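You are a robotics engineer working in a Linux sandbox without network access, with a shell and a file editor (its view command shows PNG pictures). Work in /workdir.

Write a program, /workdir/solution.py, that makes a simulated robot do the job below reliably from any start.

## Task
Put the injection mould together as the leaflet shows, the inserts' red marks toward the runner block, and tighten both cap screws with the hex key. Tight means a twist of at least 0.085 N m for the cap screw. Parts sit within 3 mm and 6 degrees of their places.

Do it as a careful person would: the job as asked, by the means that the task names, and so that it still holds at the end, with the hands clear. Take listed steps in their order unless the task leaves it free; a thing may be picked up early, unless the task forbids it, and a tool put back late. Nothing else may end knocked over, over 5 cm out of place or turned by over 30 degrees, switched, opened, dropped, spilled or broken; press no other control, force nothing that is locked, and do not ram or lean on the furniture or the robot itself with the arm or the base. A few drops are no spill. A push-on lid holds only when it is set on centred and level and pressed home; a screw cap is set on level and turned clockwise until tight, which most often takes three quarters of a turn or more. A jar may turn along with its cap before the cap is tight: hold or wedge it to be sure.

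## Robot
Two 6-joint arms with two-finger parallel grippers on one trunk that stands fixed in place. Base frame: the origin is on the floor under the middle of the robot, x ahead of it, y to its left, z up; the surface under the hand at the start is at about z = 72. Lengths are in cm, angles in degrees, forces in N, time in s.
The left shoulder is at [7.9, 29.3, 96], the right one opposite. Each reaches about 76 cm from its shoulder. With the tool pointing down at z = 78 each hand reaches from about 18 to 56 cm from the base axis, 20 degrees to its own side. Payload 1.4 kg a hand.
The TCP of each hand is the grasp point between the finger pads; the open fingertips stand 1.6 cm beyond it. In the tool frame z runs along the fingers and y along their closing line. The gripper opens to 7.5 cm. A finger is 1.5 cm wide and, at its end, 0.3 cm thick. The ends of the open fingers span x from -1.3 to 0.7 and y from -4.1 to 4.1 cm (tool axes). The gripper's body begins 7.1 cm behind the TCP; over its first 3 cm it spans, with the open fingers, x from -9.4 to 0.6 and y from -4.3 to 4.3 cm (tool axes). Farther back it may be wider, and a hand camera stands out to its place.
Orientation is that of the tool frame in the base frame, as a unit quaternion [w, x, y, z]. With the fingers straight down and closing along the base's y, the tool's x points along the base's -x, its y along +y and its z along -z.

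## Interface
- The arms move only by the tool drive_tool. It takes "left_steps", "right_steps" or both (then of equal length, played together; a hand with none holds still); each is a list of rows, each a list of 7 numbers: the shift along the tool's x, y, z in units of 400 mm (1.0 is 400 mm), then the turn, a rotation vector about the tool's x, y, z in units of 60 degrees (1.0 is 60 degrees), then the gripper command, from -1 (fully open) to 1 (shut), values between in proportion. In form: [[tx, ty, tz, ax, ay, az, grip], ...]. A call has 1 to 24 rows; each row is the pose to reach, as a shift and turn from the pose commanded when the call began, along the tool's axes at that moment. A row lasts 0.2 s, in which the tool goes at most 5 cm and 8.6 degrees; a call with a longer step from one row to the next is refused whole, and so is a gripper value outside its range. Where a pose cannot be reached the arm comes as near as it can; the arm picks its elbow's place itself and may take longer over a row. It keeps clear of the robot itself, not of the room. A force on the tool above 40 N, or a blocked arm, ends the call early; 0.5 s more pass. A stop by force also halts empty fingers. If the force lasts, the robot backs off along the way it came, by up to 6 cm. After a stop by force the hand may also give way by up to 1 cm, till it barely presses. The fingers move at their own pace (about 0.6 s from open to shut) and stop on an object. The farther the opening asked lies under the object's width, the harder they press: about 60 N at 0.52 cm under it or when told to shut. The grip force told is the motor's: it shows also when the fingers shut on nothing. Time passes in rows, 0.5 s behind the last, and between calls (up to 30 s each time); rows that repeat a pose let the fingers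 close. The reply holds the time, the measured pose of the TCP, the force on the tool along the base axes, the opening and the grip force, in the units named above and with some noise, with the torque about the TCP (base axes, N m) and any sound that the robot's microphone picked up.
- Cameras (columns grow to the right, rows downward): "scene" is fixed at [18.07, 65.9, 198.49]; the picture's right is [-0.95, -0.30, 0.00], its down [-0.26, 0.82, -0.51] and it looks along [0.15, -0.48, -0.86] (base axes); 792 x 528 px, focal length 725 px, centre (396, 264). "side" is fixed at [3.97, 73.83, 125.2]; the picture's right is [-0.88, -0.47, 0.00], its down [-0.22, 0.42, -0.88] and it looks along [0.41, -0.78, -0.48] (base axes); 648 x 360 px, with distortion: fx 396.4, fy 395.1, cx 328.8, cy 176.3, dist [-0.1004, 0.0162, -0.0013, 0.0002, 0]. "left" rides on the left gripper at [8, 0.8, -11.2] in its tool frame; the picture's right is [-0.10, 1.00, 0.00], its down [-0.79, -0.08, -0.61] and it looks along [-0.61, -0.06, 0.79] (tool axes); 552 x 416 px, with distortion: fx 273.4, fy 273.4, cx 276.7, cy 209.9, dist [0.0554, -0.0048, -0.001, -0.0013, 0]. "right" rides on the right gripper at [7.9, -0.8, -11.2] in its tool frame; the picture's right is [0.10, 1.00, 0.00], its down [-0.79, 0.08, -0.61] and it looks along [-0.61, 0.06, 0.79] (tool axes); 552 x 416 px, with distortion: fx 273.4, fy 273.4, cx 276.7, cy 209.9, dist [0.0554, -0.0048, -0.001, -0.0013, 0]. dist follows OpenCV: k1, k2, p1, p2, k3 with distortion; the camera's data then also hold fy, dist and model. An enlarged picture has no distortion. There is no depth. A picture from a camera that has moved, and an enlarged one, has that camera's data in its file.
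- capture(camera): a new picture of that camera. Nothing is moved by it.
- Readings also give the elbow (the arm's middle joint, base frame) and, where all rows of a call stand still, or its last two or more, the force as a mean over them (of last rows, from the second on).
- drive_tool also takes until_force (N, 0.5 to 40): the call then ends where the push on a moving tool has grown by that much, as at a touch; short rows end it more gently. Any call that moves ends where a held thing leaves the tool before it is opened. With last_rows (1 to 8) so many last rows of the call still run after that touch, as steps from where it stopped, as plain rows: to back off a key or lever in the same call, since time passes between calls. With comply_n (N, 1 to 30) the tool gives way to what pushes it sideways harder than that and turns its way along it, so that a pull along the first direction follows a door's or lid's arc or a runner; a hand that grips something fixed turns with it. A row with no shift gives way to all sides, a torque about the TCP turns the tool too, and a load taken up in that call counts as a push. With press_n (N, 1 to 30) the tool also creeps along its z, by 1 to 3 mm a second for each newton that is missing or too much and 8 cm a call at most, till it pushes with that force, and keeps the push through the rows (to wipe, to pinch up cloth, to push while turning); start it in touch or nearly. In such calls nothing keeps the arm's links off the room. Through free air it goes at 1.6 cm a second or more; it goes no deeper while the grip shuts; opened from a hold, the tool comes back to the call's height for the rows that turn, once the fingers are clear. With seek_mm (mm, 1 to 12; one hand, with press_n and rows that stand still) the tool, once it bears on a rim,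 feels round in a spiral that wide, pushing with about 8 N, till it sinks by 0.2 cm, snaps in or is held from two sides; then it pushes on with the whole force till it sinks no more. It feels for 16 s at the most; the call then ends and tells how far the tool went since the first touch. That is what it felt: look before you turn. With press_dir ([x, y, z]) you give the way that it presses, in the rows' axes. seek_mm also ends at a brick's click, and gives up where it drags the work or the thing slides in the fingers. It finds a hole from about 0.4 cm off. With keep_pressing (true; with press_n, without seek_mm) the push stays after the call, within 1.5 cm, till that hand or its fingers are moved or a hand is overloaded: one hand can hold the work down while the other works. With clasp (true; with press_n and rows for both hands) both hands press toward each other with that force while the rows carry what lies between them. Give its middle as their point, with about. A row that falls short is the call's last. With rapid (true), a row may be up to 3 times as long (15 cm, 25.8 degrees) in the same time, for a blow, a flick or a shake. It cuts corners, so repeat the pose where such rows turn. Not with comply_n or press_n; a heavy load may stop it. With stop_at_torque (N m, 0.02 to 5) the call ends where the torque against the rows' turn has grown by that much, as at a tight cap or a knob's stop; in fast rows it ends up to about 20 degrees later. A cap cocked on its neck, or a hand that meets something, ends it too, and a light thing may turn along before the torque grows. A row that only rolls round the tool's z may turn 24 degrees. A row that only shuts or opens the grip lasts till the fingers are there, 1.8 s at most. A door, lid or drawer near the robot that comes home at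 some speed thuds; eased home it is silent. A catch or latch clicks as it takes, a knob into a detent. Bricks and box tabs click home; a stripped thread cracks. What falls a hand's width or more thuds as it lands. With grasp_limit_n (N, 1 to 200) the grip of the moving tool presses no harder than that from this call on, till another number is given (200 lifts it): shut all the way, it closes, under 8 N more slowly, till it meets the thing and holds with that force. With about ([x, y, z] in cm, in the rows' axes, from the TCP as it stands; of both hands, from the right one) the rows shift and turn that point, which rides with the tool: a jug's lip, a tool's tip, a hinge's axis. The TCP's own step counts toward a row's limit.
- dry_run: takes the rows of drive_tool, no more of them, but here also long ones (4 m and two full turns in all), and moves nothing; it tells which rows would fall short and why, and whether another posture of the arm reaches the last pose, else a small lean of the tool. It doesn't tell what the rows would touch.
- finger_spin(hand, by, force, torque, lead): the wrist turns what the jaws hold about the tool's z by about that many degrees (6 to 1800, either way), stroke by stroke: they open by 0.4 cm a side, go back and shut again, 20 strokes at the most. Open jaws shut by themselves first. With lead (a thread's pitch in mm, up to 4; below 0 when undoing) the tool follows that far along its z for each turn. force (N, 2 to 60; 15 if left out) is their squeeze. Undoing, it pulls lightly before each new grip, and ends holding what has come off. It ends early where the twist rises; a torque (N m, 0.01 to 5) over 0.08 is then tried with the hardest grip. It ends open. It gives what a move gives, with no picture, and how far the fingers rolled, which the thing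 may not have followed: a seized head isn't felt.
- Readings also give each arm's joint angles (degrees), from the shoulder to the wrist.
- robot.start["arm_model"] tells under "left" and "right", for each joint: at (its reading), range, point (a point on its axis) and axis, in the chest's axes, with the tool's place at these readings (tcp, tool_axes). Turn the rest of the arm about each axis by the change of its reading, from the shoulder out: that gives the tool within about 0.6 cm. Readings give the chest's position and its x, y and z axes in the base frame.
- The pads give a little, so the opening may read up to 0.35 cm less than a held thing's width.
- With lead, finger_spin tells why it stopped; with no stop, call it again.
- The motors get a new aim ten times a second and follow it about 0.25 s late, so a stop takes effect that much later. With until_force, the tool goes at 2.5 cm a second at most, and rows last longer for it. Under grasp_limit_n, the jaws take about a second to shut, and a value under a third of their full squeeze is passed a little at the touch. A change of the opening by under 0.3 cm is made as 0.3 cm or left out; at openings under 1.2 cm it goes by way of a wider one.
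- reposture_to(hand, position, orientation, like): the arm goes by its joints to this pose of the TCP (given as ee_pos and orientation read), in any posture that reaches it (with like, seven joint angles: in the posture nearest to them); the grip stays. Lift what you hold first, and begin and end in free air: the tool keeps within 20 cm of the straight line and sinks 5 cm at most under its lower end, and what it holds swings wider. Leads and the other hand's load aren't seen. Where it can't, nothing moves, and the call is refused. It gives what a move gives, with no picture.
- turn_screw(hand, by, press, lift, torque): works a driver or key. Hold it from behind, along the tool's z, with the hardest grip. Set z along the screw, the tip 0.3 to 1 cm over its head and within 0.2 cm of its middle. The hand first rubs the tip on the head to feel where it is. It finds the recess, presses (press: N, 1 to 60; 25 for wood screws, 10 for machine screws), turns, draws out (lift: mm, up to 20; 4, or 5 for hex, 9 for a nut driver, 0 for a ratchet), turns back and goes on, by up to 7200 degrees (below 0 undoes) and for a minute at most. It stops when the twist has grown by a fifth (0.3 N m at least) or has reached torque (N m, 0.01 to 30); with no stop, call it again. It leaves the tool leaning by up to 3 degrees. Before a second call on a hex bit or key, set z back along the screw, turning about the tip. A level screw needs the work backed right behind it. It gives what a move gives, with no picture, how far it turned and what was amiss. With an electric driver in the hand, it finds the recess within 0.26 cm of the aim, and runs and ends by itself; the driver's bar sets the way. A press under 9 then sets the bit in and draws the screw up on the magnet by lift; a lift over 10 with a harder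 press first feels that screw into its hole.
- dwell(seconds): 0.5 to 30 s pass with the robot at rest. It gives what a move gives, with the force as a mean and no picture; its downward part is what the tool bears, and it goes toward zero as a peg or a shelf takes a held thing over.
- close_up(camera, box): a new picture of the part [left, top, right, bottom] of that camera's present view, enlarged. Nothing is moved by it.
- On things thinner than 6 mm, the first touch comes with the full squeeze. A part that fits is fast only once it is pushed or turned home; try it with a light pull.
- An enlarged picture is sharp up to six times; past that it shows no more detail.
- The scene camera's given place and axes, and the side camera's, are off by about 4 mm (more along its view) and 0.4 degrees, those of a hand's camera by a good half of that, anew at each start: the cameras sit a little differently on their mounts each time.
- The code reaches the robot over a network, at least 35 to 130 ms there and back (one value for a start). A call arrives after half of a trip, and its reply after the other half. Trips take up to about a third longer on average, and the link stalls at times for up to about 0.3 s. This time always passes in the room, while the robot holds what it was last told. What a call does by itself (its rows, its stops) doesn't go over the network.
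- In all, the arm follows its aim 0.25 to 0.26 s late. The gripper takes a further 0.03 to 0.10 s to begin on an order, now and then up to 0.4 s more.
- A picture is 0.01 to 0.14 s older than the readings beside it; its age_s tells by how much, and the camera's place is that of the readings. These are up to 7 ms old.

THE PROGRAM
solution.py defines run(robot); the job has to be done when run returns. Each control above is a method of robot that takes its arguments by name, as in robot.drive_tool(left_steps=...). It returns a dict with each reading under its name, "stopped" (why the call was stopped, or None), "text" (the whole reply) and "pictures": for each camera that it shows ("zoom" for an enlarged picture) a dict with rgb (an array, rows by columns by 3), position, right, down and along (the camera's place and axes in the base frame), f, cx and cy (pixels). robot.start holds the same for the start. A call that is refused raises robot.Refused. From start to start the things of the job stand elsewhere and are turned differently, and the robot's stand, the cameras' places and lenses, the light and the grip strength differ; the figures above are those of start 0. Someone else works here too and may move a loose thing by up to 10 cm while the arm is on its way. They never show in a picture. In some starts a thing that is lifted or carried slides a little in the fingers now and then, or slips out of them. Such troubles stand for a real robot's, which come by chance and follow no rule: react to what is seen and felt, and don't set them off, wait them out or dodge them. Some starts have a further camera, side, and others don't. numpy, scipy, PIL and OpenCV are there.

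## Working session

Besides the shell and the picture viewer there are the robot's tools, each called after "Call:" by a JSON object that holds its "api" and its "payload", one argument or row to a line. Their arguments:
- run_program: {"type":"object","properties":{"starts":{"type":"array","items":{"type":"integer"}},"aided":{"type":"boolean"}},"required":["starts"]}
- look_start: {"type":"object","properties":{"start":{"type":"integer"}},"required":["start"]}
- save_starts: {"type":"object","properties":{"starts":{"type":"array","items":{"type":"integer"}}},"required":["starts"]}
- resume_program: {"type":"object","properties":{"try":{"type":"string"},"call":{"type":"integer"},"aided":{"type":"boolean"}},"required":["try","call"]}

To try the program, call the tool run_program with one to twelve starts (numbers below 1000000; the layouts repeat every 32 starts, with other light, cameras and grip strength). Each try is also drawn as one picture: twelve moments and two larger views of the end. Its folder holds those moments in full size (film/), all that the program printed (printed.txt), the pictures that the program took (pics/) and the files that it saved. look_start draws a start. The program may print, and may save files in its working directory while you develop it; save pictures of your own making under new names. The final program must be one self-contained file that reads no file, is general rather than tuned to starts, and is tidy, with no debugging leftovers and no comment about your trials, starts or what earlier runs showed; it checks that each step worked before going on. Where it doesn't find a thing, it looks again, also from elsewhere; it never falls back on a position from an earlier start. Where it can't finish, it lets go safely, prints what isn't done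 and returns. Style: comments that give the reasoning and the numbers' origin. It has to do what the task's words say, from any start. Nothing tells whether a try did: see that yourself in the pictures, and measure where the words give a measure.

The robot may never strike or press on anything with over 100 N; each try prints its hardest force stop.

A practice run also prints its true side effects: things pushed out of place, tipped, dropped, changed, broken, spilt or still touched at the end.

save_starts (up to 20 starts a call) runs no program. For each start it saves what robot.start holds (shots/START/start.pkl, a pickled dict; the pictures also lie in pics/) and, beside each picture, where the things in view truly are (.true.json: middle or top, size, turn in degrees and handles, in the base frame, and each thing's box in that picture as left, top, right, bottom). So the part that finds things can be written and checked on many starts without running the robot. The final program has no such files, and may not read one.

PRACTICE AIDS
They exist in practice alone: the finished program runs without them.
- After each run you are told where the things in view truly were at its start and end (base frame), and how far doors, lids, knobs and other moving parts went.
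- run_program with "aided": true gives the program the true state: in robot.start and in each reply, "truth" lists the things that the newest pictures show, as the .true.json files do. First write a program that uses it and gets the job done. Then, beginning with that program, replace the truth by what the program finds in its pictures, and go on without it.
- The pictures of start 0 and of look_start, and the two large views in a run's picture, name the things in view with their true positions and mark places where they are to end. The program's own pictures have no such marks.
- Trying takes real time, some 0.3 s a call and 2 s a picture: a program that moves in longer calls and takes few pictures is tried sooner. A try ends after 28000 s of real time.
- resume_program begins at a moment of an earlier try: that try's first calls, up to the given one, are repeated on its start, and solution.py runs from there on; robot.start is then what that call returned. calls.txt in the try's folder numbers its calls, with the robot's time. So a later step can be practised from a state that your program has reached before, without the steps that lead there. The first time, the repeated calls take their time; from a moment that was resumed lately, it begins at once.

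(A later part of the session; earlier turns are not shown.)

```bash
cd /workdir && cat src/20_shapes.py src/25_kinds.py
```

```text
# ---------------------------------------------------------------- the things
# The station's frame has its origin on the mat under the middle of the bolster, y along
# the bolster (to the robot's left) and z up. Sizes were measured in enlarged pictures.
# A part's own frame has its origin in the middle of the face that goes down in the mould.

TABLE = -0.8                 # the mat is this thick
MAT_X, MAT_Y = (-16.0, 16.9), (-43.0, 43.0)
BOLSTER_TOP, POCKET_FLOOR, INSERT_TOP, PLATE_TOP = 2.8, 1.6, 4.0, 5.4
PILLAR_HOLES = [(x, y) for x in (1.6, -1.6) for y in (-9.0, 9.0)]
CORE_HOLES = [(x, y) for x in (0.85, -0.85) for y in (-4.3, 4.3)]
SCREW_HOLES = [(0.0, -7.0), (0.0, 7.0)]
PIN_RACK_HOLES = [(2.0, 25.1 + 3.6 * k) for k in range(5)]
PILLAR_RACK_HOLES = [(9.5, 25.5 + 4.5 * k) for k in range(4)]
SCREW_RACK_HOLES = [(-7.5, -22.17), (-7.5, -26.0)]
PIN_RACK_TOP, PILLAR_RACK_TOP, SCREW_RACK_TOP = 1.4, 2.18, 2.56
SCREW_LENGTH, RECESS_DEPTH = 3.7, 0.4
SCREW_START, SCREW_HOME = 2.7, 2.29     # the height of a screw's tip on the thread's beginning, and run down
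HOLE_FLOOR = 0.4             # of the holes in the racks and in the bolster


def span(half, middle=0.0):
    return middle - half, middle + half


def mat_shape():
    shape = Shape().block(MAT_X, MAT_Y, (TABLE, 0), foot=False)
    shape.solids.append(box(span(60), span(90), (TABLE - 5, TABLE)))
    return shape


def racks_shape():
    shape = Shape()
    for x, y, top in [((0.7, 3.3), (23.3, 41.3), PIN_RACK_TOP), ((8.0, 11.0), (23.5, 41.0), PILLAR_RACK_TOP),
                      ((-9.1, -5.9), (-32.7, -20.36), SCREW_RACK_TOP),
                      ((-1.65, 3.55), (-34.52, -32.52), 1.32), ((-1.65, 0.73), (-27.0, -26.0), 1.32)]:
        shape.block(x, y, (0, top), foot=False, shade=-1)
    for centre in PIN_RACK_HOLES:
        shape.rim(0.455, PIN_RACK_TOP, centre)
    for centre in SCREW_RACK_HOLES:
        shape.rim(0.35, SCREW_RACK_TOP, centre)
    return shape


def bolster_shape():
    shape = Shape().block(span(4.5), span(11.5), (0, BOLSTER_TOP), foot=False, solid=False)
    for centre in PILLAR_HOLES:
        shape.rim(0.615, BOLSTER_TOP, centre)
    for centre in SCREW_HOLES:
        shape.rim(0.3, BOLSTER_TOP, centre)
    for y in (span(2.14, -3.6), span(1.14), span(2.14, 3.6)):
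        shape.rectangle(span(2.14), y, BOLSTER_TOP)
    shape.rim(0.415, POCKET_FLOOR)
    # The floor, and the walls round and between the pockets.
    shape.solids += [box(span(4.5), span(11.5), (0, POCKET_FLOOR))]
    for side in (-1, 1):
        for x, y in [((2.14 * side, 4.5 * side), span(11.5)), (span(2.14), (5.74 * side, 11.5 * side)),
                     (span(2.14), (1.14 * side, 1.46 * side))]:
            shape.solids.append(box(x, y, (POCKET_FLOOR, BOLSTER_TOP)))
    return shape


def pin_shape(radius, length, chamfer):
    shape = Shape().rod(radius, (0, 0, chamfer), (0, 0, length - chamfer))
    for z, inward in ((0, chamfer), (length, -chamfer)):
        shape.rim(radius - chamfer, z, shade=0).rim(radius, z + inward, shade=0)
    return shape


def insert_shape():
    """The red marks lie on the side toward -x."""
    shape = Shape().block(span(2.1), span(2.1), (0.11, 2.4))
    for side in (-1, 1):
        shape.rim(0.42, 2.2, (0.7, 0.85 * side), shade=0)
        shape.rectangle((-2.08, -1.71), (0.4 * side, 1.6 * side), 2.42)
    shape.solids = [box(span(2.1), span(2.1), (0, 2.2)), box((-2.1, -1.7), span(2.1), (0, 2.4))]
    return shape


def runner_shape():
    shape = Shape().block(span(1.1), span(2.1), (0.08, 2.4))
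    shape.solids = [box(span(1.1), span(2.1), (0, 2.4))]
    for x, y in itertools.product((-1, 1), span(0.23)):      # the groove across its top
        shape.line((0.45 * x, y, 2.4), (1.1 * x, y, 2.4), Y).line((1.1 * x, y, 2.4), (1.1 * x, y, 2.2), Y)
        shape.line((1.1 * x, y, 2.2), (1.1 * x, 0, 2.2), Z)
    return shape.rim(0.46, 2.4).rim(0.46, 0)


def plate_shape():
    shape = Shape().block(span(2.8), span(10.5), (0, 1.4))
    for radius, centres in ((0.65, PILLAR_HOLES), (0.475, CORE_HOLES), (0.335, SCREW_HOLES), (0.615, [(0, 0)])):
        for centre in centres:
            shape.rim(radius, 1.4, centre, shade=0)
    return shape


def screw_shape():
    shape = Shape(black=True).rod(0.293, (0, 0, 0.1), (0, 0, 3.1), 1).rod(0.486, (0, 0, 3.1), (0, 0, 3.69), 1)
    return shape.rim(0.22, 0.02).rim(0.29, 0.11).rim(0.486, 3.1).rim(0.48, 3.7)


def bush_shape():
    shape = Shape().rod(0.6, (0, 0, 0.1), (0, 0, 1.4)).rod(1.3, (0, 0, 1.4), (0, 0, 2.68))
    for radius, z in ((0.5, 0), (1.3, 1.4), (1.3, 2.68), (1.18, 2.8), (0.67, 2.8)):
        shape.rim(radius, z, shade=0)
    return shape


def ring_shape():
    shape = Shape(black=True).rod(2.4, (0, 0, 0), (0, 0, 1.1), 1, solid=False)
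    for radius, z in itertools.product((2.4, -1.33), (0, 1.1)):
        shape.rim(radius, z)
    inner, outer = circle(1.36), circle(2.4)
    for k in range(12):
        wedge = np.r_[inner[[k - 1, k]], outer[[k - 1, k]]]
        shape.solids.append(Solid(np.r_[wedge, wedge + 1.1 * Z]))
    return shape


KEY_LENGTH, KEY_ARM = 9.26, 3.34      # to the middle of the bend, from either end


def key_shape():
    """The long arm stands on the origin; the short one points along +x."""
    shape = Shape(black=True).rod(0.27, (0, 0, 0), (0, 0, KEY_LENGTH - 0.7))
    shape.rod(0.27, (0.7, 0, KEY_LENGTH), (KEY_ARM, 0, KEY_LENGTH)).rim(0.27, 0, shade=0)
    section = circle(0.27, n=6)[:, [2, 1, 0]] + (KEY_ARM, 0, KEY_LENGTH)
    shape.outline(section).solids.append(box((-0.2, 0.7), span(0.25), (KEY_LENGTH - 0.7, KEY_LENGTH + 0.2)))
    return shape


# One finger in the tool's axes: (x, z) round its face, and its thickness there.
FINGER_TIP = [(0.6, 1.6, 0.3), (-0.5, 1.6, 0.3), (-1.4, 0.7, 0.45), (-2.66, -1.13, 0.77), (0.6, -1.13, 0.77)]
FINGER_ROOT = [(0.6, -1.13, 0.77), (-2.66, -1.13, 0.77), (-5.1, -3.5, 1.75), (-7, -4.5, 2.2), (0.6, -6.1, 2.9), (-7, -6.1, 2.4)]


@functools.lru_cache(None)
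def hand_shape(opening):
    """The fingers at an opening, and the gripper's body as far as the hand's camera sees it."""
    shape = Shape()
    for side in (-1, 1):
        def point(x, z, thickness=0.0):
            return x, side * (opening / 2 + thickness), z
        for piece in (FINGER_TIP, FINGER_ROOT):
            shape.solids.append(Solid([point(*p) for p in piece] + [point(*p[:2]) for p in piece]))
        outer = [point(0.58, 1.4, 0.33), point(0.6, -1.13, 0.77), point(0.6, -3.5, 1.75)]
        inner = [point(0.4, 1.61), point(-0.5, 1.61), point(-1.39, 0.7), point(-3.05, -1.7)]
        for points, outward in ((outer, side * Y), (inner, -side * Y)):
                shape.line(a, b, outward, 1)
        shape.line(point(0.58, 1.6, 0.03), point(0.58, 1.6, 0.2), Z, 1)
    shape.solids += [box((-9.4, 0.9), span(5.5), (-10, -5.3))]
    return shape
# ---------------------------------------------------------------- how each kind is held and laid down

class Grasp:
    """A tool pose G in a part's frame: the point `pad` of the tool meets the part's axis at
    `height`. A lean above 0 lowers the gripper's body, one below 0 its camera. Cost weighs
    the grasp in a plan, and `mould` is what is added for fitting the part with it."""

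    def __init__(self, width, height, pad=(0, 0, 1.1), yaw=0, lean=0, cost=0.0, mould=None, about=np.eye(4)):
        self.G = about @ pose(rot(yaw * Z) @ rot(lean * Y) @ DOWN, height * Z) @ inv(shift(pad))
        self.width, self.cost = width, cost
        self.mould = (lean / 14) ** 2 if mould is None else mould


NEVER = 1e3


class Kind:
    """Turns are the moves that leave the part as it was; rests the ways in which it can be laid
    down, and falls further ones in which it may be found; homes its places in the racks. Drop is
    how far over its seat it is let go, where the fingers can't follow it all the way."""

    def __init__(self, name, shape, turns, grasps, weight, rests=(np.eye(4),), falls=(), homes=(), drop=0.0):
        self.name, self.shape, self.grasps, self.weight, self.rests, self.homes = name, shape, grasps, weight, rests, homes
        self.turns, self.drop = np.array(turns), drop
        self.round = len(turns) > 4
        corners = np.concatenate([s.corners for s in shape.solids])
        self.points = np.r_[corners[::1 + len(corners) // 50], shape.edges[::30, :3]]
        self.middle = (corners.min(0) + corners.max(0)) / 2
        self.radius = np.linalg.norm(corners - self.middle, axis=1).max()
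        self.skin = np.concatenate([np.linspace(a, b, int(norm(b - a) / 0.3) + 2) for s in shape.solids
                                    for a, b in s.corners[ConvexHull(s.corners).simplices[:, :2]]])
        # Every way of lying on a level top, in turns that move no point by over 0.45 cm.
        lies = []
        for rest in (*rests, *falls):
            alike = np.isclose((rest @ self.turns)[:, 2, :3], rest[2, :3], atol=0.01).all(1).sum()
            count = 1 if alike > 4 else max(int(14 * self.radius), 30) // alike
            lies += [turn(360 / alike * k / count * Z) @ rest for k in range(count)]
        self.lies = np.array(lies)
        self.ups = np.concatenate([(rest @ self.turns)[:, 2, :3] for rest in (*rests, *falls)])


def about_axis(count):
    return [turn(360 * k / count * Z) for k in range(count)]


def lying(radius, length, slope=0.0):
    """A rod laid down, its foot toward +x."""
    return shift(0, 0, radius) @ turn((slope - 90) * Y) @ shift(0, 0, -length / 2)


def rod_grasps(radius, middle, top, yaw=0):
    """For a rod that lies: the fingers' lowest corner reaches to 0.1 cm over the table. The hand can lean
    50 degrees toward the camera's side before it meets the table. Taken so at its top, the rod can be
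    stood up by leaning the hand the other way for the rest of the quarter turn."""
    grasps = []
    for way, slant in itertools.product((1, -1), (-50, -42, -35, -18, 0, 18, 35)):
        lean, down = slant + 90 * way, (-np.sin(slant * RAD), np.cos(slant * RAD))
        corner = 0.6 if slant < 0 else -0.5
        x = (corner - (radius - 0.1) * down[0]) * min(1.0, abs(slant) / 50)
        pad = x, 0, 1.6 - (radius - 0.1 - (corner - x) * down[0]) / down[1]
        stands = 0 < lean < 60
        grasps.append(Grasp(2 * radius, top if stands else middle, pad, yaw, lean, mould=4 + abs(lean - 48) / 8 if stands else NEVER))
    return grasps


def pin_kind(name, radius, length, chamfer, depth, weight, holes=()):
    """Depth is how far the fingers reach down a pin that stands."""
    standing = [Grasp(2 * radius, length - depth + 0.5, lean=lean) for lean in (0, 12, 25, -15, -30, -45)]
    flip = turn_about(length / 2 * Z, rot(180 * Y))
    return Kind(name, pin_shape(radius, length, chamfer), about_axis(24) + [flip @ S for S in about_axis(24)],
                standing + rod_grasps(radius, length / 2, length - 0.45), weight,
                [np.eye(4), lying(radius, length)], homes=[shift(*hole, HOLE_FLOOR) for hole in holes])


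def block_grasps(*size):
    """Across each pair of faces and from all round, the pads 0.7 cm from the middle toward the
    hand: so the fingertips stay clear of the table, and of the bolster when the block is home."""
    grasps = []
    for R, lean in itertools.product([rot(90 * k * Z) for k in range(4)] + [rot(90 * X), rot(-90 * X)], range(-180, 180, 15)):
        toward = R @ rot(lean * Y) @ Z
        pad = np.minimum(np.array(size) / 2 - 0.5, 0.7) * np.clip(toward / 0.7, -1, 1) ** 3 + size[2] / 2 * Z
        grasps.append(Grasp(np.abs(R[:, 1]) @ size, 0, lean=lean, mould=(lean / 10) ** 2, about=pose(R, pad)))
    return grasps


def on_sides(half, axis):
    return [shift(0, 0, half) @ turn(90 * way * axis) @ shift(0, 0, -1.2) for way in (1, -1)]


def upside_down(height):
    return shift(0, 0, height) @ turn(180 * Y)


LEANS = (0, 15, -15, -28, -40, -46, -51)
# Weights are those of steel, brass and copper of these sizes.
BRASS = pin_kind("brass sprue pin", 0.4, 3.4, 0.1, 1.0, 0.15, PIN_RACK_HOLES)
CORE = pin_kind("core pin", 0.4, 2.6, 0.1, 0.9, 0.1)
PILLAR = pin_kind("guide pillar", 0.6, 5.6, 0.15, 1.8, 0.5, PILLAR_RACK_HOLES)
RUNNER = Kind("runner block", runner_shape(), about_axis(2), block_grasps(2.2, 4.2, 2.4), 1.8,
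              [np.eye(4), on_sides(1.1, Y)[0]], [upside_down(2.4), on_sides(2.1, X)[0]])
INSERT = Kind("cavity insert", insert_shape(), about_axis(1), block_grasps(4.2, 4.2, 2.4), 3.2,
              [np.eye(4), *on_sides(2.1, Y)], [upside_down(2.4), *on_sides(2.1, X)])
PLATE = Kind("mould plate", plate_shape(), about_axis(2),
             [Grasp(5.6, 0.75 + abs(lean) / 200, yaw=90, lean=lean) for lean in LEANS], 8.0)
SCREW = Kind("cap screw", screw_shape(), about_axis(24),
             rod_grasps(0.5, 3.4, 3.4) + [Grasp(1.0, 3.4, (0, 0, 1.35), lean=lean) for lean in (0, 15, -15)], 0.1,
             [lying(0.39, 3.7, 4.8)], drop=0.6)
BUSH = Kind("sprue bush", bush_shape(), about_axis(24), [Grasp(2.6, 2.2, lean=lean) for lean in LEANS], 0.6,
            homes=[shift(-7.5, -30.5, SCREW_RACK_TOP - 1.4)])
RING = Kind("locating ring", ring_shape(), about_axis(24),
            [Grasp(4.8, 0.7 + abs(lean) / 200, lean=lean) for lean in LEANS], 1.0)
KEY_HOME = pose(np.array([X, Z, -Y]).T, (-0.67, -24.23, 1.57))
KEY = Kind("hex key", key_shape(), about_axis(1), rod_grasps(0.27, 5.8, 5.8, 90), 0.25,
           [lying(0.27, KEY_LENGTH) @ turn(90 * way * Z) for way in (1, -1)], homes=[KEY_HOME])
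# For work the key is taken on its rests with the hand leaning 32 degrees, and stood up by leaning it 58 degrees
# the other way. Rolled 15 degrees toward the robot, the hand reaches far rests, and its body still clears the mat.
WORKING_GRASP = Grasp(0.55, 4.7, (0, 0, 1.2), yaw=-75, lean=-58)
PARTS = [BRASS, RUNNER] + [INSERT] * 2 + [CORE] * 4 + [PILLAR] * 4 + [PLATE] + [SCREW] * 2 + [BUSH, RING, KEY]


class Part(Body):
    """T is None while it isn't known where the part is; doubt is T's covariance."""

    def __init__(self, kind, T=None):
        super().__init__(kind.shape, T)
        self.kind, self.doubt = kind, spread(0.1, 0.1, 0.05, 1, 1, 1)
        self.fitted = self.lost = False
        self.only_view = None      # the one picture that it was found in, where that leaves its pose in doubt

    def middle(self):
        return at(self.T, self.kind.middle)

    def points(self):
        return at(self.T, self.kind.points)
```

```bash
cd /workdir && cat src/30_vision.py src/40_arm.py
```

```text
# ---------------------------------------------------------------- fitting shapes to a picture

class View:
    """A picture with its lens and the camera's pose T (x right, y down, z along the view)."""

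    def __init__(self, picture, T=None):
        self.rgb = np.ascontiguousarray(picture["rgb"])
        self.height, self.width = self.rgb.shape[:2]
        self.f = np.array([picture["f"], picture.get("fy", picture["f"])], float)
        self.centre = np.array([picture["cx"], picture["cy"]], float) - 0.5   # to pixel indices
        self.dist = np.array(picture.get("dist", [0] * 5), float)
        self.T = given_pose(picture) if T is None else T
        self.smooth = cv2.GaussianBlur(self.rgb.astype(np.float32), (0, 0), 0.7)
        grey = self.rgb[::2].mean(2, dtype=np.float32)
        self.grain = 0.3 + 0.6 * float(np.median(np.abs(grey[:, 2:] - grey[:, :-2])))
        self.hiders = []       # bodies that ride with the camera, posed in its axes

    def pixels(self, local):
        x, y = (local[:, :2] / np.maximum(local[:, 2:], 0.5)).T
        k1, k2, p1, p2, _ = self.dist
        r2 = x * x + y * y
        gain = 1 + np.minimum(r2, 3) * (k1 + k2 * np.minimum(r2, 3))
        return np.c_[x * gain + 2 * p1 * x * y + p2 * (r2 + 2 * x * x),
                     y * gain + p1 * (r2 + 2 * y * y) + 2 * p2 * x * y] * self.f + self.centre

    def project(self, points):
        return self.pixels(at(inv(self.T), np.atleast_2d(points)))

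    def inside(self, uv, border=0):
        return ((uv > border) & (uv < np.array([self.width, self.height]) - 1 - border)).all(-1)

    def rays(self, uv):
        K = np.array([[self.f[0], 0, self.centre[0]], [0, self.f[1], self.centre[1]], [0, 0, 1]])
        flat = cv2.undistortPoints(np.asarray(uv, float).reshape(-1, 1, 2), K, self.dist).reshape(-1, 2)
        return unit(np.c_[flat, np.ones(len(flat))] @ self.T[:3, :3].T)

    def on_level(self, uv, z):
        """Where the rays through these pixels meet the level z."""
        rays = self.rays(uv)
        return self.T[:3, 3] + rays * ((z - self.T[2, 3]) / np.minimum(rays[:, 2], -0.02))[:, None]

    def scale(self, point):
        """Pixels per cm at a point."""
        return self.f[0] / max(at(inv(self.T), point)[2], 1.0)

    def hidden(self, points, bodies, own=None):
        """Which points are hidden behind bodies, or behind what rides with the camera."""
        hidden = np.zeros(len(points), bool)
        placed = [(b, b.T) for b in bodies] + [(b, self.T @ b.T) for b in self.hiders]
        rays = unit(points - self.T[:3, 3])
        for body, T in placed:
            margin = -0.025 if body is own else body.margin
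            back = inv(T)
            for solid in body.shape.solids:
                centre = at(T, solid.centre) - self.T[:3, 3]
                near = ~hidden & (centre @ centre - (rays @ centre) ** 2 < (solid.radius + abs(margin)) ** 2)
                if near.any():
                    hidden[near] = solid.hides(at(back, points[near]), at(back, self.T[:3, 3]), margin)
        return hidden

    def sample(self, uv, image=None):
        uv = uv.astype(np.float32)
        return cv2.remap(self.smooth if image is None else image, uv[..., 0], uv[..., 1],
                         cv2.INTER_LINEAR, borderMode=cv2.BORDER_REPLICATE)


def given_pose(picture):
    axes = np.array([picture["right"], picture["down"], picture["along"]], float).T
    u, _, vt = np.linalg.svd(axes)
    return pose(u @ vt, picture["position"])


class Outline:
    """The edge points of one body that a view shows, some four pixels apart."""

    def __init__(self, view, body, others, most=450):
        self.view, self.body, self.swell = view, body, 0.0
        self.edges = body.shape.seen_from(at(inv(body.T), view.T[:3, 3]))
        self.locate()
        keep = view.inside(self.uv, 3) & (self.local[:, 2] > 1)
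        self.spacing = spacing = max(4.0, self.length[keep].sum() / (1.5 * most))
        travelled = np.floor(np.cumsum(np.where(keep, np.minimum(self.length, spacing), 0)) / spacing)
        keep &= np.diff(travelled, prepend=-1) > 0
        self.edges = self.edges[keep]
        if len(self.edges):
            self.edges = self.edges[~view.hidden(at(body.T, self.edges[:, :3]), [body] + others, body)]
        self.locate()
        if len(self.edges) and body.shape.black:
            behind = view.T[:3, 3] + 100 * view.rays(self.uv + self.normal * (1 + 0.03 * view.scale(body.T[:3, 3])))
            self.edges = self.edges[~view.hidden(behind, [body], body)]
            self.locate()

    def locate(self):
        view, E = self.view, self.edges
        self.T = inv(view.T) @ self.body.T
        self.local = at(self.T, E[:, :3])
        self.uv = view.pixels(self.local)
        along = (view.pixels(self.local + 0.01 * E[:, 3:6] @ self.T[:3, :3].T) - self.uv) * 100
        out = view.pixels(self.local + 0.01 * E[:, 6:9] @ self.T[:3, :3].T) - self.uv
        self.length = np.linalg.norm(along, axis=1) * E[:, 10]
        self.along = unit(along)
        self.normal = np.c_[self.along[:, 1], -self.along[:, 0]]
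        self.normal *= np.where((self.normal * out).sum(1) < 0, -1, 1)[:, None]
        self.origin, self.direction = self.uv, self.normal

    def search(self, reach):
        """Finds the picture's edges across each point, to a fraction of a pixel."""
        self.locate()
        steps = np.arange(-reach - 2, reach + 3)
        grid = self.uv[:, None] + steps[:, None] * self.normal[:, None]
        profile = sum(self.view.sample(grid + k * self.along[:, None]) for k in (-1.3, 0, 1.3)) / 3
        slope = (profile[:, 2:] - profile[:, :-2]) / 2
        size = np.sqrt((slope ** 2).mean(2))
        left, mid, right = size[:, :-2], size[:, 1:-1], size[:, 2:]
        self.offsets = steps[2:-2] + 0.5 * (left - right) / np.minimum(left - 2 * mid + right, -1e-6)
        # Shadows and reflections change slowly; a true edge stands out of the grain
        # and is a few per cent of the brightness at least.
        floor = 0.8 * self.view.grain + 0.012 * profile[:, 2:-2].mean(2)
        self.strength = np.where((mid >= left) & (mid > right), np.clip(1 - floor / (mid + 1e-6), 0, 1), 0)
        self.strength *= np.where(slope[:, 1:-1, 1] * self.edges[:, 9:10] < -0.6 * mid, 0.1, 1)

    def residuals(self, width):
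        """Distance (pixels) of each point to its likeliest edge, and the trust in it."""
        self.T = inv(self.view.T) @ self.body.T
        self.local = at(self.T, self.edges[:, :3])
        moved = ((self.view.pixels(self.local) - self.origin) * self.direction).sum(1)
        gaps = self.offsets - moved[:, None] - self.swell
        trust = self.strength / (1 + (gaps / width) ** 2) ** 2
        best = (np.arange(len(gaps)), trust.argmax(1))
        return gaps[best], trust[best]

    def slopes(self):
        """How a twist of the camera, and one of the body, moves each point across its edge."""
        x, y, z = self.local.T
        nx, ny = (self.direction * self.view.f).T
        g = np.c_[nx / z, ny / z, -(nx * x + ny * y) / z ** 2]
        own = g @ self.T[:3, :3]
        return -np.c_[g, np.cross(self.local, g) * RAD], np.c_[own, np.cross(self.edges[:, :3], own) * RAD]


def edge_response(view, level):
    """The picture's slopes at 1 / level of its size, each cut to a length of about one."""
    small = cv2.resize(view.smooth, None, fx=1 / level, fy=1 / level, interpolation=cv2.INTER_AREA)
    small = cv2.GaussianBlur(np.log(small + 25), (0, 0), 0.8)
    gx, gy = (cv2.Sobel(small, cv2.CV_32F, *d, scale=1 / 8) for d in ((1, 0), (0, 1)))
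    channel = (gx * gx + gy * gy).argmax(2)[..., None]
    g = np.dstack([np.take_along_axis(d, channel, 2) for d in (gx, gy)])
    return g / (np.linalg.norm(g, axis=2, keepdims=True) + 0.03)


def best_shift(view, outlines, reach, response=None):
    """The shift in the picture, up to reach pixels, that lays the outlines best on
    its edges, and the mean response there."""
    level = int(np.clip(round(reach / 12), 1, 4))
    response = edge_response(view, level) if response is None else response
    every = max(1, sum(len(o.uv) for o in outlines) // 250)
    uv, normal, shade = (np.concatenate(v)[::every] for v in zip(*[(o.uv, o.normal, o.edges[:, 9]) for o in outlines]))
    if len(uv) < 6:
        return np.zeros(2), 0.0
    n = int(reach / level) + 1
    padded = np.pad(response, ((n + 1, n + 1), (n + 1, n + 1), (0, 0)))
    total = np.zeros((2 * n + 1, 2 * n + 1), np.float32)
    for (u, v), direction, sign in zip(np.round((uv + 0.5) / level + 0.5).astype(int), normal.astype(np.float32), shade):
        across = padded[v:v + 2 * n + 1, u:u + 2 * n + 1] @ direction
        total += (np.abs(across) if sign == 0 else np.maximum(across * sign, 0)) ** 2
    grid = np.arange(-n, n + 1)
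    v, u = np.unravel_index((total * (1 - 0.12 * np.add.outer(grid ** 2, grid ** 2) / n ** 2)).argmax(), total.shape)
    return np.array([u - n, v - n], float) * level, float(total[v, u]) / len(uv)


def fit(views, bodies, mover, expected, tie, others=(), reach=8):
    """Moves the mover (the one view, or the one body) till the bodies' edges lie on the pictures'.
    Tie is the inverse covariance of its expected pose; others only hide things. Returns what
    the pictures alone say of that pose, as an inverse covariance."""
    for distance in [d for d in (reach, reach // 2) if d > 4] + [4, 3]:
        if distance in (reach, 4):
            outlines = [Outline(v, b, [o for o in list(bodies) + list(others) if o is not b]) for v in views for b in bodies]
            outlines = [o for o in outlines if len(o.edges)]
        for outline in outlines:
            outline.search(distance)
        for width in np.geomspace(0.7 * distance, max(0.8, 0.25 * distance), 4):
            H, g = np.zeros((6, 6)), -tie @ twist(inv(expected) @ mover.T)
            for outline in outlines:
                gaps, trust = outline.residuals(width)
                J = outline.slopes()[0 if mover is outline.view else 1]
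                # Neighbours along an edge err together: each counts as a pixel off.
                trust = trust / max(1.0, 0.5 * width) ** 2
                # Light and a shape's small errors move all its edges outward or inward alike. That is taken
                # out, or a pin that looks 0.1 mm too thick would seem 2 mm too near.
                share = trust / (trust.sum() + (0.25 + 0.006 * outline.view.scale(outline.body.T[:3, 3])) ** -2)
                gaps = gaps + outline.swell
                outline.swell = share @ gaps
                trusted = (J - share @ J).T * trust
                H += trusted @ J
                g += trusted @ gaps
            mover.T = mover.T @ from_twist(np.linalg.solve(H + tie, g))
    for body in bodies:
        body.seen, body.match, body.length = 0, 0.0, 0.0
    for outline in outlines:
        gaps, trust = outline.residuals(3.0)
        outline.good = (np.abs(gaps) < 1.3) & (trust > 0.25)
        outline.body.seen, outline.body.match = len(gaps), float(outline.good.mean())
        outline.body.length = len(gaps) * outline.spacing / outline.view.scale(outline.body.T[:3, 3])
    for view in views:
        view.outlines = [o for o in outlines if o.view is view]
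    return H


def align(view, bodies, covariance, others, camera=False):
    """Fits the camera (with camera=True) to bodies of known place, or else the one body
    given, from a guess that is uncertain by this covariance. Returns the number of edge
    points that found their edge, their share, and what the picture tells of the camera."""
    mover = view if camera else bodies[0]
    outlines = [Outline(view, b, [o for o in bodies + others if o is not b]) for b in bodies]
    outlines = [o for o in outlines if len(o.edges)]
    if sum(len(o.edges) for o in outlines) < 10:
        return 0, 0.0, None
    J = np.concatenate([o.slopes()[0 if camera else 1] for o in outlines])
    reach = 4 + 2.5 * np.sqrt(((J @ covariance) * J).sum(1).max())     # pixels, two and a half sigmas
    expected, tie = mover.T, np.linalg.inv(covariance)
    if reach > 10:
        gaps = np.concatenate([o.normal for o in outlines]) @ best_shift(view, outlines, min(reach, 140))[0]
        mover.T = expected @ from_twist(np.linalg.solve(J.T @ J / 20 + tie, J.T @ gaps / 20))
    information = fit([view], bodies, mover, expected, tie, others, int(min(reach, 14)))
    good = sum(b.seen * b.match for b in bodies)
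    return good, good / max(1, sum(b.seen for b in bodies)), information
# ---------------------------------------------------------------- one arm

# The chain of robot.start["arm_model"] in closed form. Joints: 0 turns the shoulder,
# 1 and 2 lift upper arm and forearm, 3 and 4 pitch and yaw the wrist, 5 rolls the hand.
UPPER_ARM, FOREARM, FOREARM_RISE, WRIST_DROP = 26.4, 24.5, 6.0, 7.4
TCP_FROM_WRIST = pose(DOWN, (-4.4, 0, -16.63))
JOINT_AXES = (2, 1, 1, 1, 0, 2)
LOWEST = np.array([-120, -60, 19, -86, -86, -116.0])    # the elbow is straight at 14
HIGHEST = np.array([120, 110, 170, 86, 86, 116.0])

# Measured joint by joint. Friction keeps a sliding joint so many degrees behind its aim, and
# more for each N m that it bears; a load that the motors don't know of bends it by SOFTNESS.
FRICTION, FRICTION_PER_LOAD = np.array([0.5, 0.63, 1.1, 1.5, 1.15, 1.05]), np.array([0, 0.15, 0, 0.34, 0.85, 0])
SOFTNESS = np.array([0.7, 0.7, 0.55, 4.4, 3.5, 5.7])
ARM_WEIGHTS = [(2, (8, 0, 4), 10), (3, (2, 0, -4), 4), (6, (-3, 0, -12), 9)]     # link, place on it, N
# A joint at rest is moved finely by a jerk of one row: it goes JERK_GAIN of what that exceeds JERK_FLOOR by.
JERK_FLOOR = np.array([[0.7, 3.0, 1.4, 1.8, 1.35, 1.3], [0.7, 2.2, 1.4, 1.55, 1.35, 1.3]])    # backward, forward
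JERK_GAIN = np.array([0.3, 0.35, 0.5, 0.35, 0.3, 0.35])
ROW_UNITS = np.array([40, 40, 40, 60, 60, 60.0])
# What the arm's fitted errors leave unexplained (cm, degrees), and the way over which it changes.
LOCAL_ERROR, LOCAL_RANGE = np.array([0.12] * 3 + [0.25] * 3), 25.0


def links(side, q):
    """The frames of the six links and of the tool, in the base frame."""
    offsets = [(6, 30 * side, 96), (2, 0, 0), (0, 0, UPPER_ARM), (FOREARM, 0, FOREARM_RISE), (0, 0, -WRIST_DROP), (0, 0, 0)]
    frames = [np.eye(4)]
    for axis, angle, offset in zip(JOINT_AXES, q - (0, 0, 90, 90, 0, 0), offsets):
        frames.append(frames[-1] @ pose(rot(angle * np.eye(3)[axis]), offset))
    return frames[1:] + [frames[-1] @ TCP_FROM_WRIST]


def joints_for(side, T):
    """The joint angles, elbow up, for tool poses in the base frame. Out of reach, the elbow is at its limit."""
    wrist = T @ inv(TCP_FROM_WRIST)
    R, (x, y, z) = wrist[..., :3, :3], np.moveaxis(wrist[..., :3, 3] - (6, 30 * side, 96), -1, 0)
    swivel = np.arctan2(y, x)
    c, s = np.cos(swivel)[..., None], np.sin(swivel)[..., None]
    ahead, across = c * R[..., 0, :] + s * R[..., 1, :], c * R[..., 1, :] - s * R[..., 0, :]
    pitch = np.arctan2(ahead[..., 2], R[..., 2, 2])
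    x, z = np.hypot(x, y) - 2 + WRIST_DROP * np.sin(pitch), z + WRIST_DROP * np.cos(pitch)
    forearm = np.hypot(FOREARM, FOREARM_RISE)
    c = (x * x + z * z - UPPER_ARM ** 2 - forearm ** 2) / (2 * UPPER_ARM * forearm)
    straight = np.arctan2(FOREARM_RISE, FOREARM)
    bend = np.clip(np.arccos(np.clip(c, -1, 1)), LOWEST[2] * RAD - straight, HIGHEST[2] * RAD - straight)
    lift = np.arctan2(x, z) - np.arctan2(forearm * np.sin(bend), UPPER_ARM + forearm * c)
    elbow = bend + straight
    return np.stack([swivel, lift, elbow, pitch + np.pi - lift - elbow, np.arcsin(np.clip(-across[..., 2], -1, 1)),
                     np.arctan2(across[..., 0], across[..., 1])], -1) / RAD


def leeway(q):
    """Degrees to the nearest joint's limit, below 0 where a pose is out of reach."""
    return np.minimum(q - LOWEST, HIGHEST - q).min(-1) - 0.01


def slopes(function, size):
    """How each of a function's arguments twists the pose that it returns."""
    back = inv(function(np.zeros(size)))
    return np.array([twist(back @ function(step)) / 0.01 for step in 0.01 * np.eye(size)]).T


class Arm:
    """Drives one arm, and keeps track of where its tool truly is in the station's frame.

    The motors' readings are some degrees off. A Kalman filter, fed by the hand's camera,
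    holds the robot's place at the station, an offset for each joint, and a local remainder.
    """

    def __init__(self, robot, name):
        self.robot, self.name, self.side = robot, name, 1 if name == "left" else -1
        self.parked = np.array([25.0 * self.side, -5, 115, 65, 0, 0])     # drawn in at its own side, 15 cm over the table
        self.read(robot.start)
        self.lens = robot.start["pictures"][name]
        self.mount = inv(self.flange(self.q)) @ given_pose(self.lens)
        self.base, self.offsets, self.local = np.eye(4), np.zeros(6), np.zeros(6)
        self.doubt = np.diag(np.r_[2, 2, 0.4, 0.6, 0.6, 1.5, 1, 1.5, 2, 3, 3, 3.5, LOCAL_ERROR] ** 2)
        self.seen_at, self.unrest = self.q, 0.0             # play and flex change at every move
        self.aim, self.grip = None, -1.0
        self.floor = JERK_FLOOR.copy()                      # learnt in use
        self.held, self.held_width = None, 0.0
        self.grasp = self.gripped = None                    # the held part's pose in the tool's frame, now and at first

    # ---- where the arm is

    def read(self, reply):
        self.reply = reply
        angles, side = reply[self.name + "_joint angles"], self.side
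        q = np.array([-side * angles[0], angles[1], angles[3], angles[4], side * (angles[5] - 90), side * angles[6]])
        # The angles come in tenths of a degree; the TCP's reading is finer.
        T = self.flange(q)
        J = T[:3, :3] @ slopes(lambda d: self.flange(q + d), 6)[:3]
        gap = np.array(reply[self.name + "_ee_pos"]) - T[:3, 3]
        self.q = q + J.T @ np.linalg.solve(J @ J.T + 0.15 * np.eye(3), gap)
        self.opening = reply[self.name + "_opening"]

    def flange(self, q):
        """The tool's pose as the robot reckons it."""
        return links(self.side, q)[-1]

    def tool(self, q=None, change=np.zeros(18)):
        """The tool's true pose, now or at other readings."""
        q = self.q if q is None else q
        shoulder = shift(6, 30 * self.side, 96)
        base = self.base @ shoulder @ from_twist(change[:6]) @ inv(shoulder)
        return base @ self.flange(q + self.offsets + change[6:12]) @ from_twist(self.local + change[12:])

    def joints(self, T):
        """The readings at which the tool truly is at T (one pose or many)."""
        return joints_for(self.side, inv(self.base) @ T @ inv(from_twist(self.local))) - self.offsets

    def camera(self):
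        return self.tool() @ self.mount

    def camera_doubt(self):
        """The covariance of the camera's pose, and how the filter's state moves that pose."""
        moved = twist(inv(self.flange(self.seen_at)) @ self.flange(self.q))
        fade = np.exp(-(norm(moved[:3]) + 0.25 * norm(moved[3:])) / LOCAL_RANGE - self.unrest)
        self.seen_at, self.unrest = self.q, 0.01
        self.local = self.local * fade
        scale = np.r_[np.ones(12), np.full(6, fade)]
        self.doubt = self.doubt * np.outer(scale, scale)
        self.doubt[12:, 12:] += np.diag(LOCAL_ERROR ** 2) * (1 - fade ** 2)
        H = slopes(lambda change: self.tool(change=change) @ self.mount, 18)
        return H @ self.doubt @ H.T, H

    def correct(self, seen, information, covariance, H):
        """Takes in a camera pose that was fitted with this covariance as its tie."""
        gain = self.doubt @ H.T @ np.linalg.inv(covariance)
        change = gain @ twist(inv(self.camera()) @ seen)
        after = np.linalg.inv(np.linalg.inv(covariance) + information / 2)
        self.doubt = self.doubt - gain @ (covariance - after) @ gain.T
        shoulder = shift(6, 30 * self.side, 96)
        self.base = self.base @ shoulder @ from_twist(change[:6]) @ inv(shoulder)
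        self.offsets = self.offsets + change[6:12]
        self.local = twist(inv(self.base @ self.flange(self.q + self.offsets)) @ seen @ inv(self.mount))

    # ---- driving

    def call(self, control, **arguments):
        """One of the robot's own routines; afterwards its aim is no longer known."""
        self.read(getattr(self.robot, control)(**arguments))
        self.aim, self.unrest = None, self.unrest + 1
        return self.reply

    def relax(self):
        """Sets the aim to where the arm stands. Rows count from the aim, so it has to be known."""
        T, aim = self.flange(self.q), self.q
        x, y, z, w = Rotation.from_matrix(T[:3, :3]).as_quat().tolist()
        self.call("reposture_to", hand=self.name, position=T[:3, 3].tolist(), orientation=[w, x, y, z],
                  like=self.reply[self.name + "_joint angles"])
        self.aim = aim

    def loads(self, q):
        """The torques (N m) that the arm's own weight, and what it holds, put on the joints."""
        frames = links(self.side, q + self.offsets)

        def torques(link, place, weight):
            point = at(frames[link], place)
            return np.array([-weight * np.cross(F[:3, axis], point - F[:3, 3])[2] / 100 * (joint <= link)
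                             for joint, (F, axis) in enumerate(zip(frames, JOINT_AXES))])
        held = torques(6, at(self.grasp, self.held.kind.middle), self.held.kind.weight) if self.held else 0
        return sum(torques(*w) for w in ARM_WEIGHTS), held

    def friction(self):
        return FRICTION + FRICTION_PER_LOAD * np.abs(sum(self.loads(self.q)))

    def sag(self, q):
        """How far the joints give: the motors carry all but a twentieth of the arm, and nothing of its load."""
        own, held = self.loads(q)
        return SOFTNESS * (own / 20 + held)

    def drive(self, aims, **options):
        """Plays joint aims, a row each, or more where a step is too long. False if it was stopped."""
        if self.aim is None:
            self.relax()
        limit = (3 if options.get("rapid") else 1) * np.array([4.7, 8.2])
        rows = [self.aim]
        self.unrest += 0.15 if options.get("rapid") else 0.6
        for aim in aims:
            aim = np.clip(aim - self.sag(aim), LOWEST - 1.5, HIGHEST + 1.5)
            step = twist(inv(self.flange(rows[-1])) @ self.flange(aim))
            parts = int(max(norm(step[:3]) / limit[0], norm(step[3:]) / limit[1])) + 1
            rows += list(np.linspace(rows[-1], aim, parts + 1)[1:])
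        for k in range(1, len(rows), 24):
            back = inv(self.flange(self.aim))
            steps = [[*(twist(back @ self.flange(q)) / ROW_UNITS).tolist(), self.grip] for q in rows[k:k + 24]]
            self.read(self.robot.drive_tool(**{self.name + "_steps": steps}, **options))
            self.aim = None if self.reply["stopped"] else rows[k:k + 24][-1]
            if self.held is not None and self.opening < self.held_width - 0.25:
                part, self.held = self.held, None
                part.T = self.tool() @ self.grasp
                raise Setback(f"the {part.kind.name} has slipped out of the fingers")
            if self.aim is None:
                return False
        return True

    def follow(self, path, **options):
        """Goes along a path of joint angles, each joint's aim ahead by its friction."""
        path = np.array([self.q] + list(path))
        way = np.sign(np.diff(path, axis=0)) * (np.abs(path - path[0]).max(0) > 0.1)
        aims = path[1:] + way * self.friction()
        return self.drive([*aims, aims[-1], path[-1]], **options)

    def line(self, T, step):
        """Joint angles along the straight line to T, a step (cm) apart."""
        begin = self.tool()
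        change = twist(inv(begin) @ T)
        n = int(max(norm(change[:3]), norm(change[3:]) / 4) / step) + 1
        poses = np.array([begin @ from_twist(change * k / n) for k in range(1, n + 1)])
        return np.clip(self.joints(poses), LOWEST, HIGHEST)

    def jerk(self, change):
        """Moves the joints by about so much, and learns from how far they went."""
        before, way = self.q, np.sign(change) * (np.abs(change) > 0.015)
        floor = ((change > 0).astype(int), range(6))
        wanted = np.minimum(np.abs(change), 0.5)
        self.drive([before + way * (self.floor[floor] + wanted / JERK_GAIN), before + way * wanted], rapid=True)
        went = (self.q - before) * way
        short = (wanted - went) / JERK_GAIN + 0.15 * (went < 0.02)
        self.floor[floor] += 0.35 * np.clip(short, -0.7, 0.7) * np.abs(way)
        self.floor += 0.03 * (JERK_FLOOR - self.floor)

    def sweep(self, point):
        """How each joint moves a point of the tool (cm a degree), and turns the tool about the upright."""
        T = self.tool()
        J = slopes(lambda d: self.tool(self.q + d) @ shift(point), 6)
        return np.r_[T[:3, :3] @ J[:3], [T[2, :3] @ J[3:]]]

    def miss(self, T, point):
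        """How far a point of the tool is from its place at T, and how far the tool is turned."""
        now = self.tool()
        return np.r_[at(T, point) - at(now, point), rotvec(T[:3, :3] @ now[:3, :3].T)[2]]

    def nudge(self, miss, sweep, within):
        """One jerk of the wrist against a miss (two ways and a turn), unless that is within the tolerance."""
        tolerance = np.array(within)[[0, 0, 1]]
        miss, J = miss / tolerance, sweep[:, 3:] / tolerance[:, None]
        if max(norm(miss[:2]), abs(miss[2])) < 1:
            return False
        change = np.linalg.solve(J.T @ J + weights(2, 2, 2), J.T @ miss)
        self.jerk(np.r_[0, 0, 0, change * (np.abs(change) * np.linalg.norm(J, axis=0) > 0.35)])
        return True

    def set_grip(self, opening, **options):
        self.grip = float(np.clip(1 - opening / 3.75, -1, 1))
        return self.drive([self.q], **options)

    # ---- looking

    def picture(self, points=None, border=1.0):
        """A picture of the hand's camera, enlarged round some points if they are given."""
        if points is None:
            picture = self.robot.capture(camera=self.name)["pictures"][self.name]
        else:
            whole = View(self.lens, self.camera())
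            uv, size = whole.project(points), np.array([whole.width, whole.height])
            extent = uv.max(0) - uv.min(0) + 2 * border * whole.scale(np.mean(points, 0))
            half = size / 2 * np.clip((extent / size).max(), 1 / 6, 1)
            middle = np.clip((uv.max(0) + uv.min(0)) / 2, half, size - half)
            corners = np.r_[middle - half, middle + half].round().astype(int).tolist()
            picture = self.robot.close_up(camera=self.name, box=corners)["pictures"]["zoom"]
        view = View(picture, self.camera())
        view.hiders = [Body(hand_shape(round(self.opening, 1)), inv(self.mount), margin=0.12)]
        return view
```

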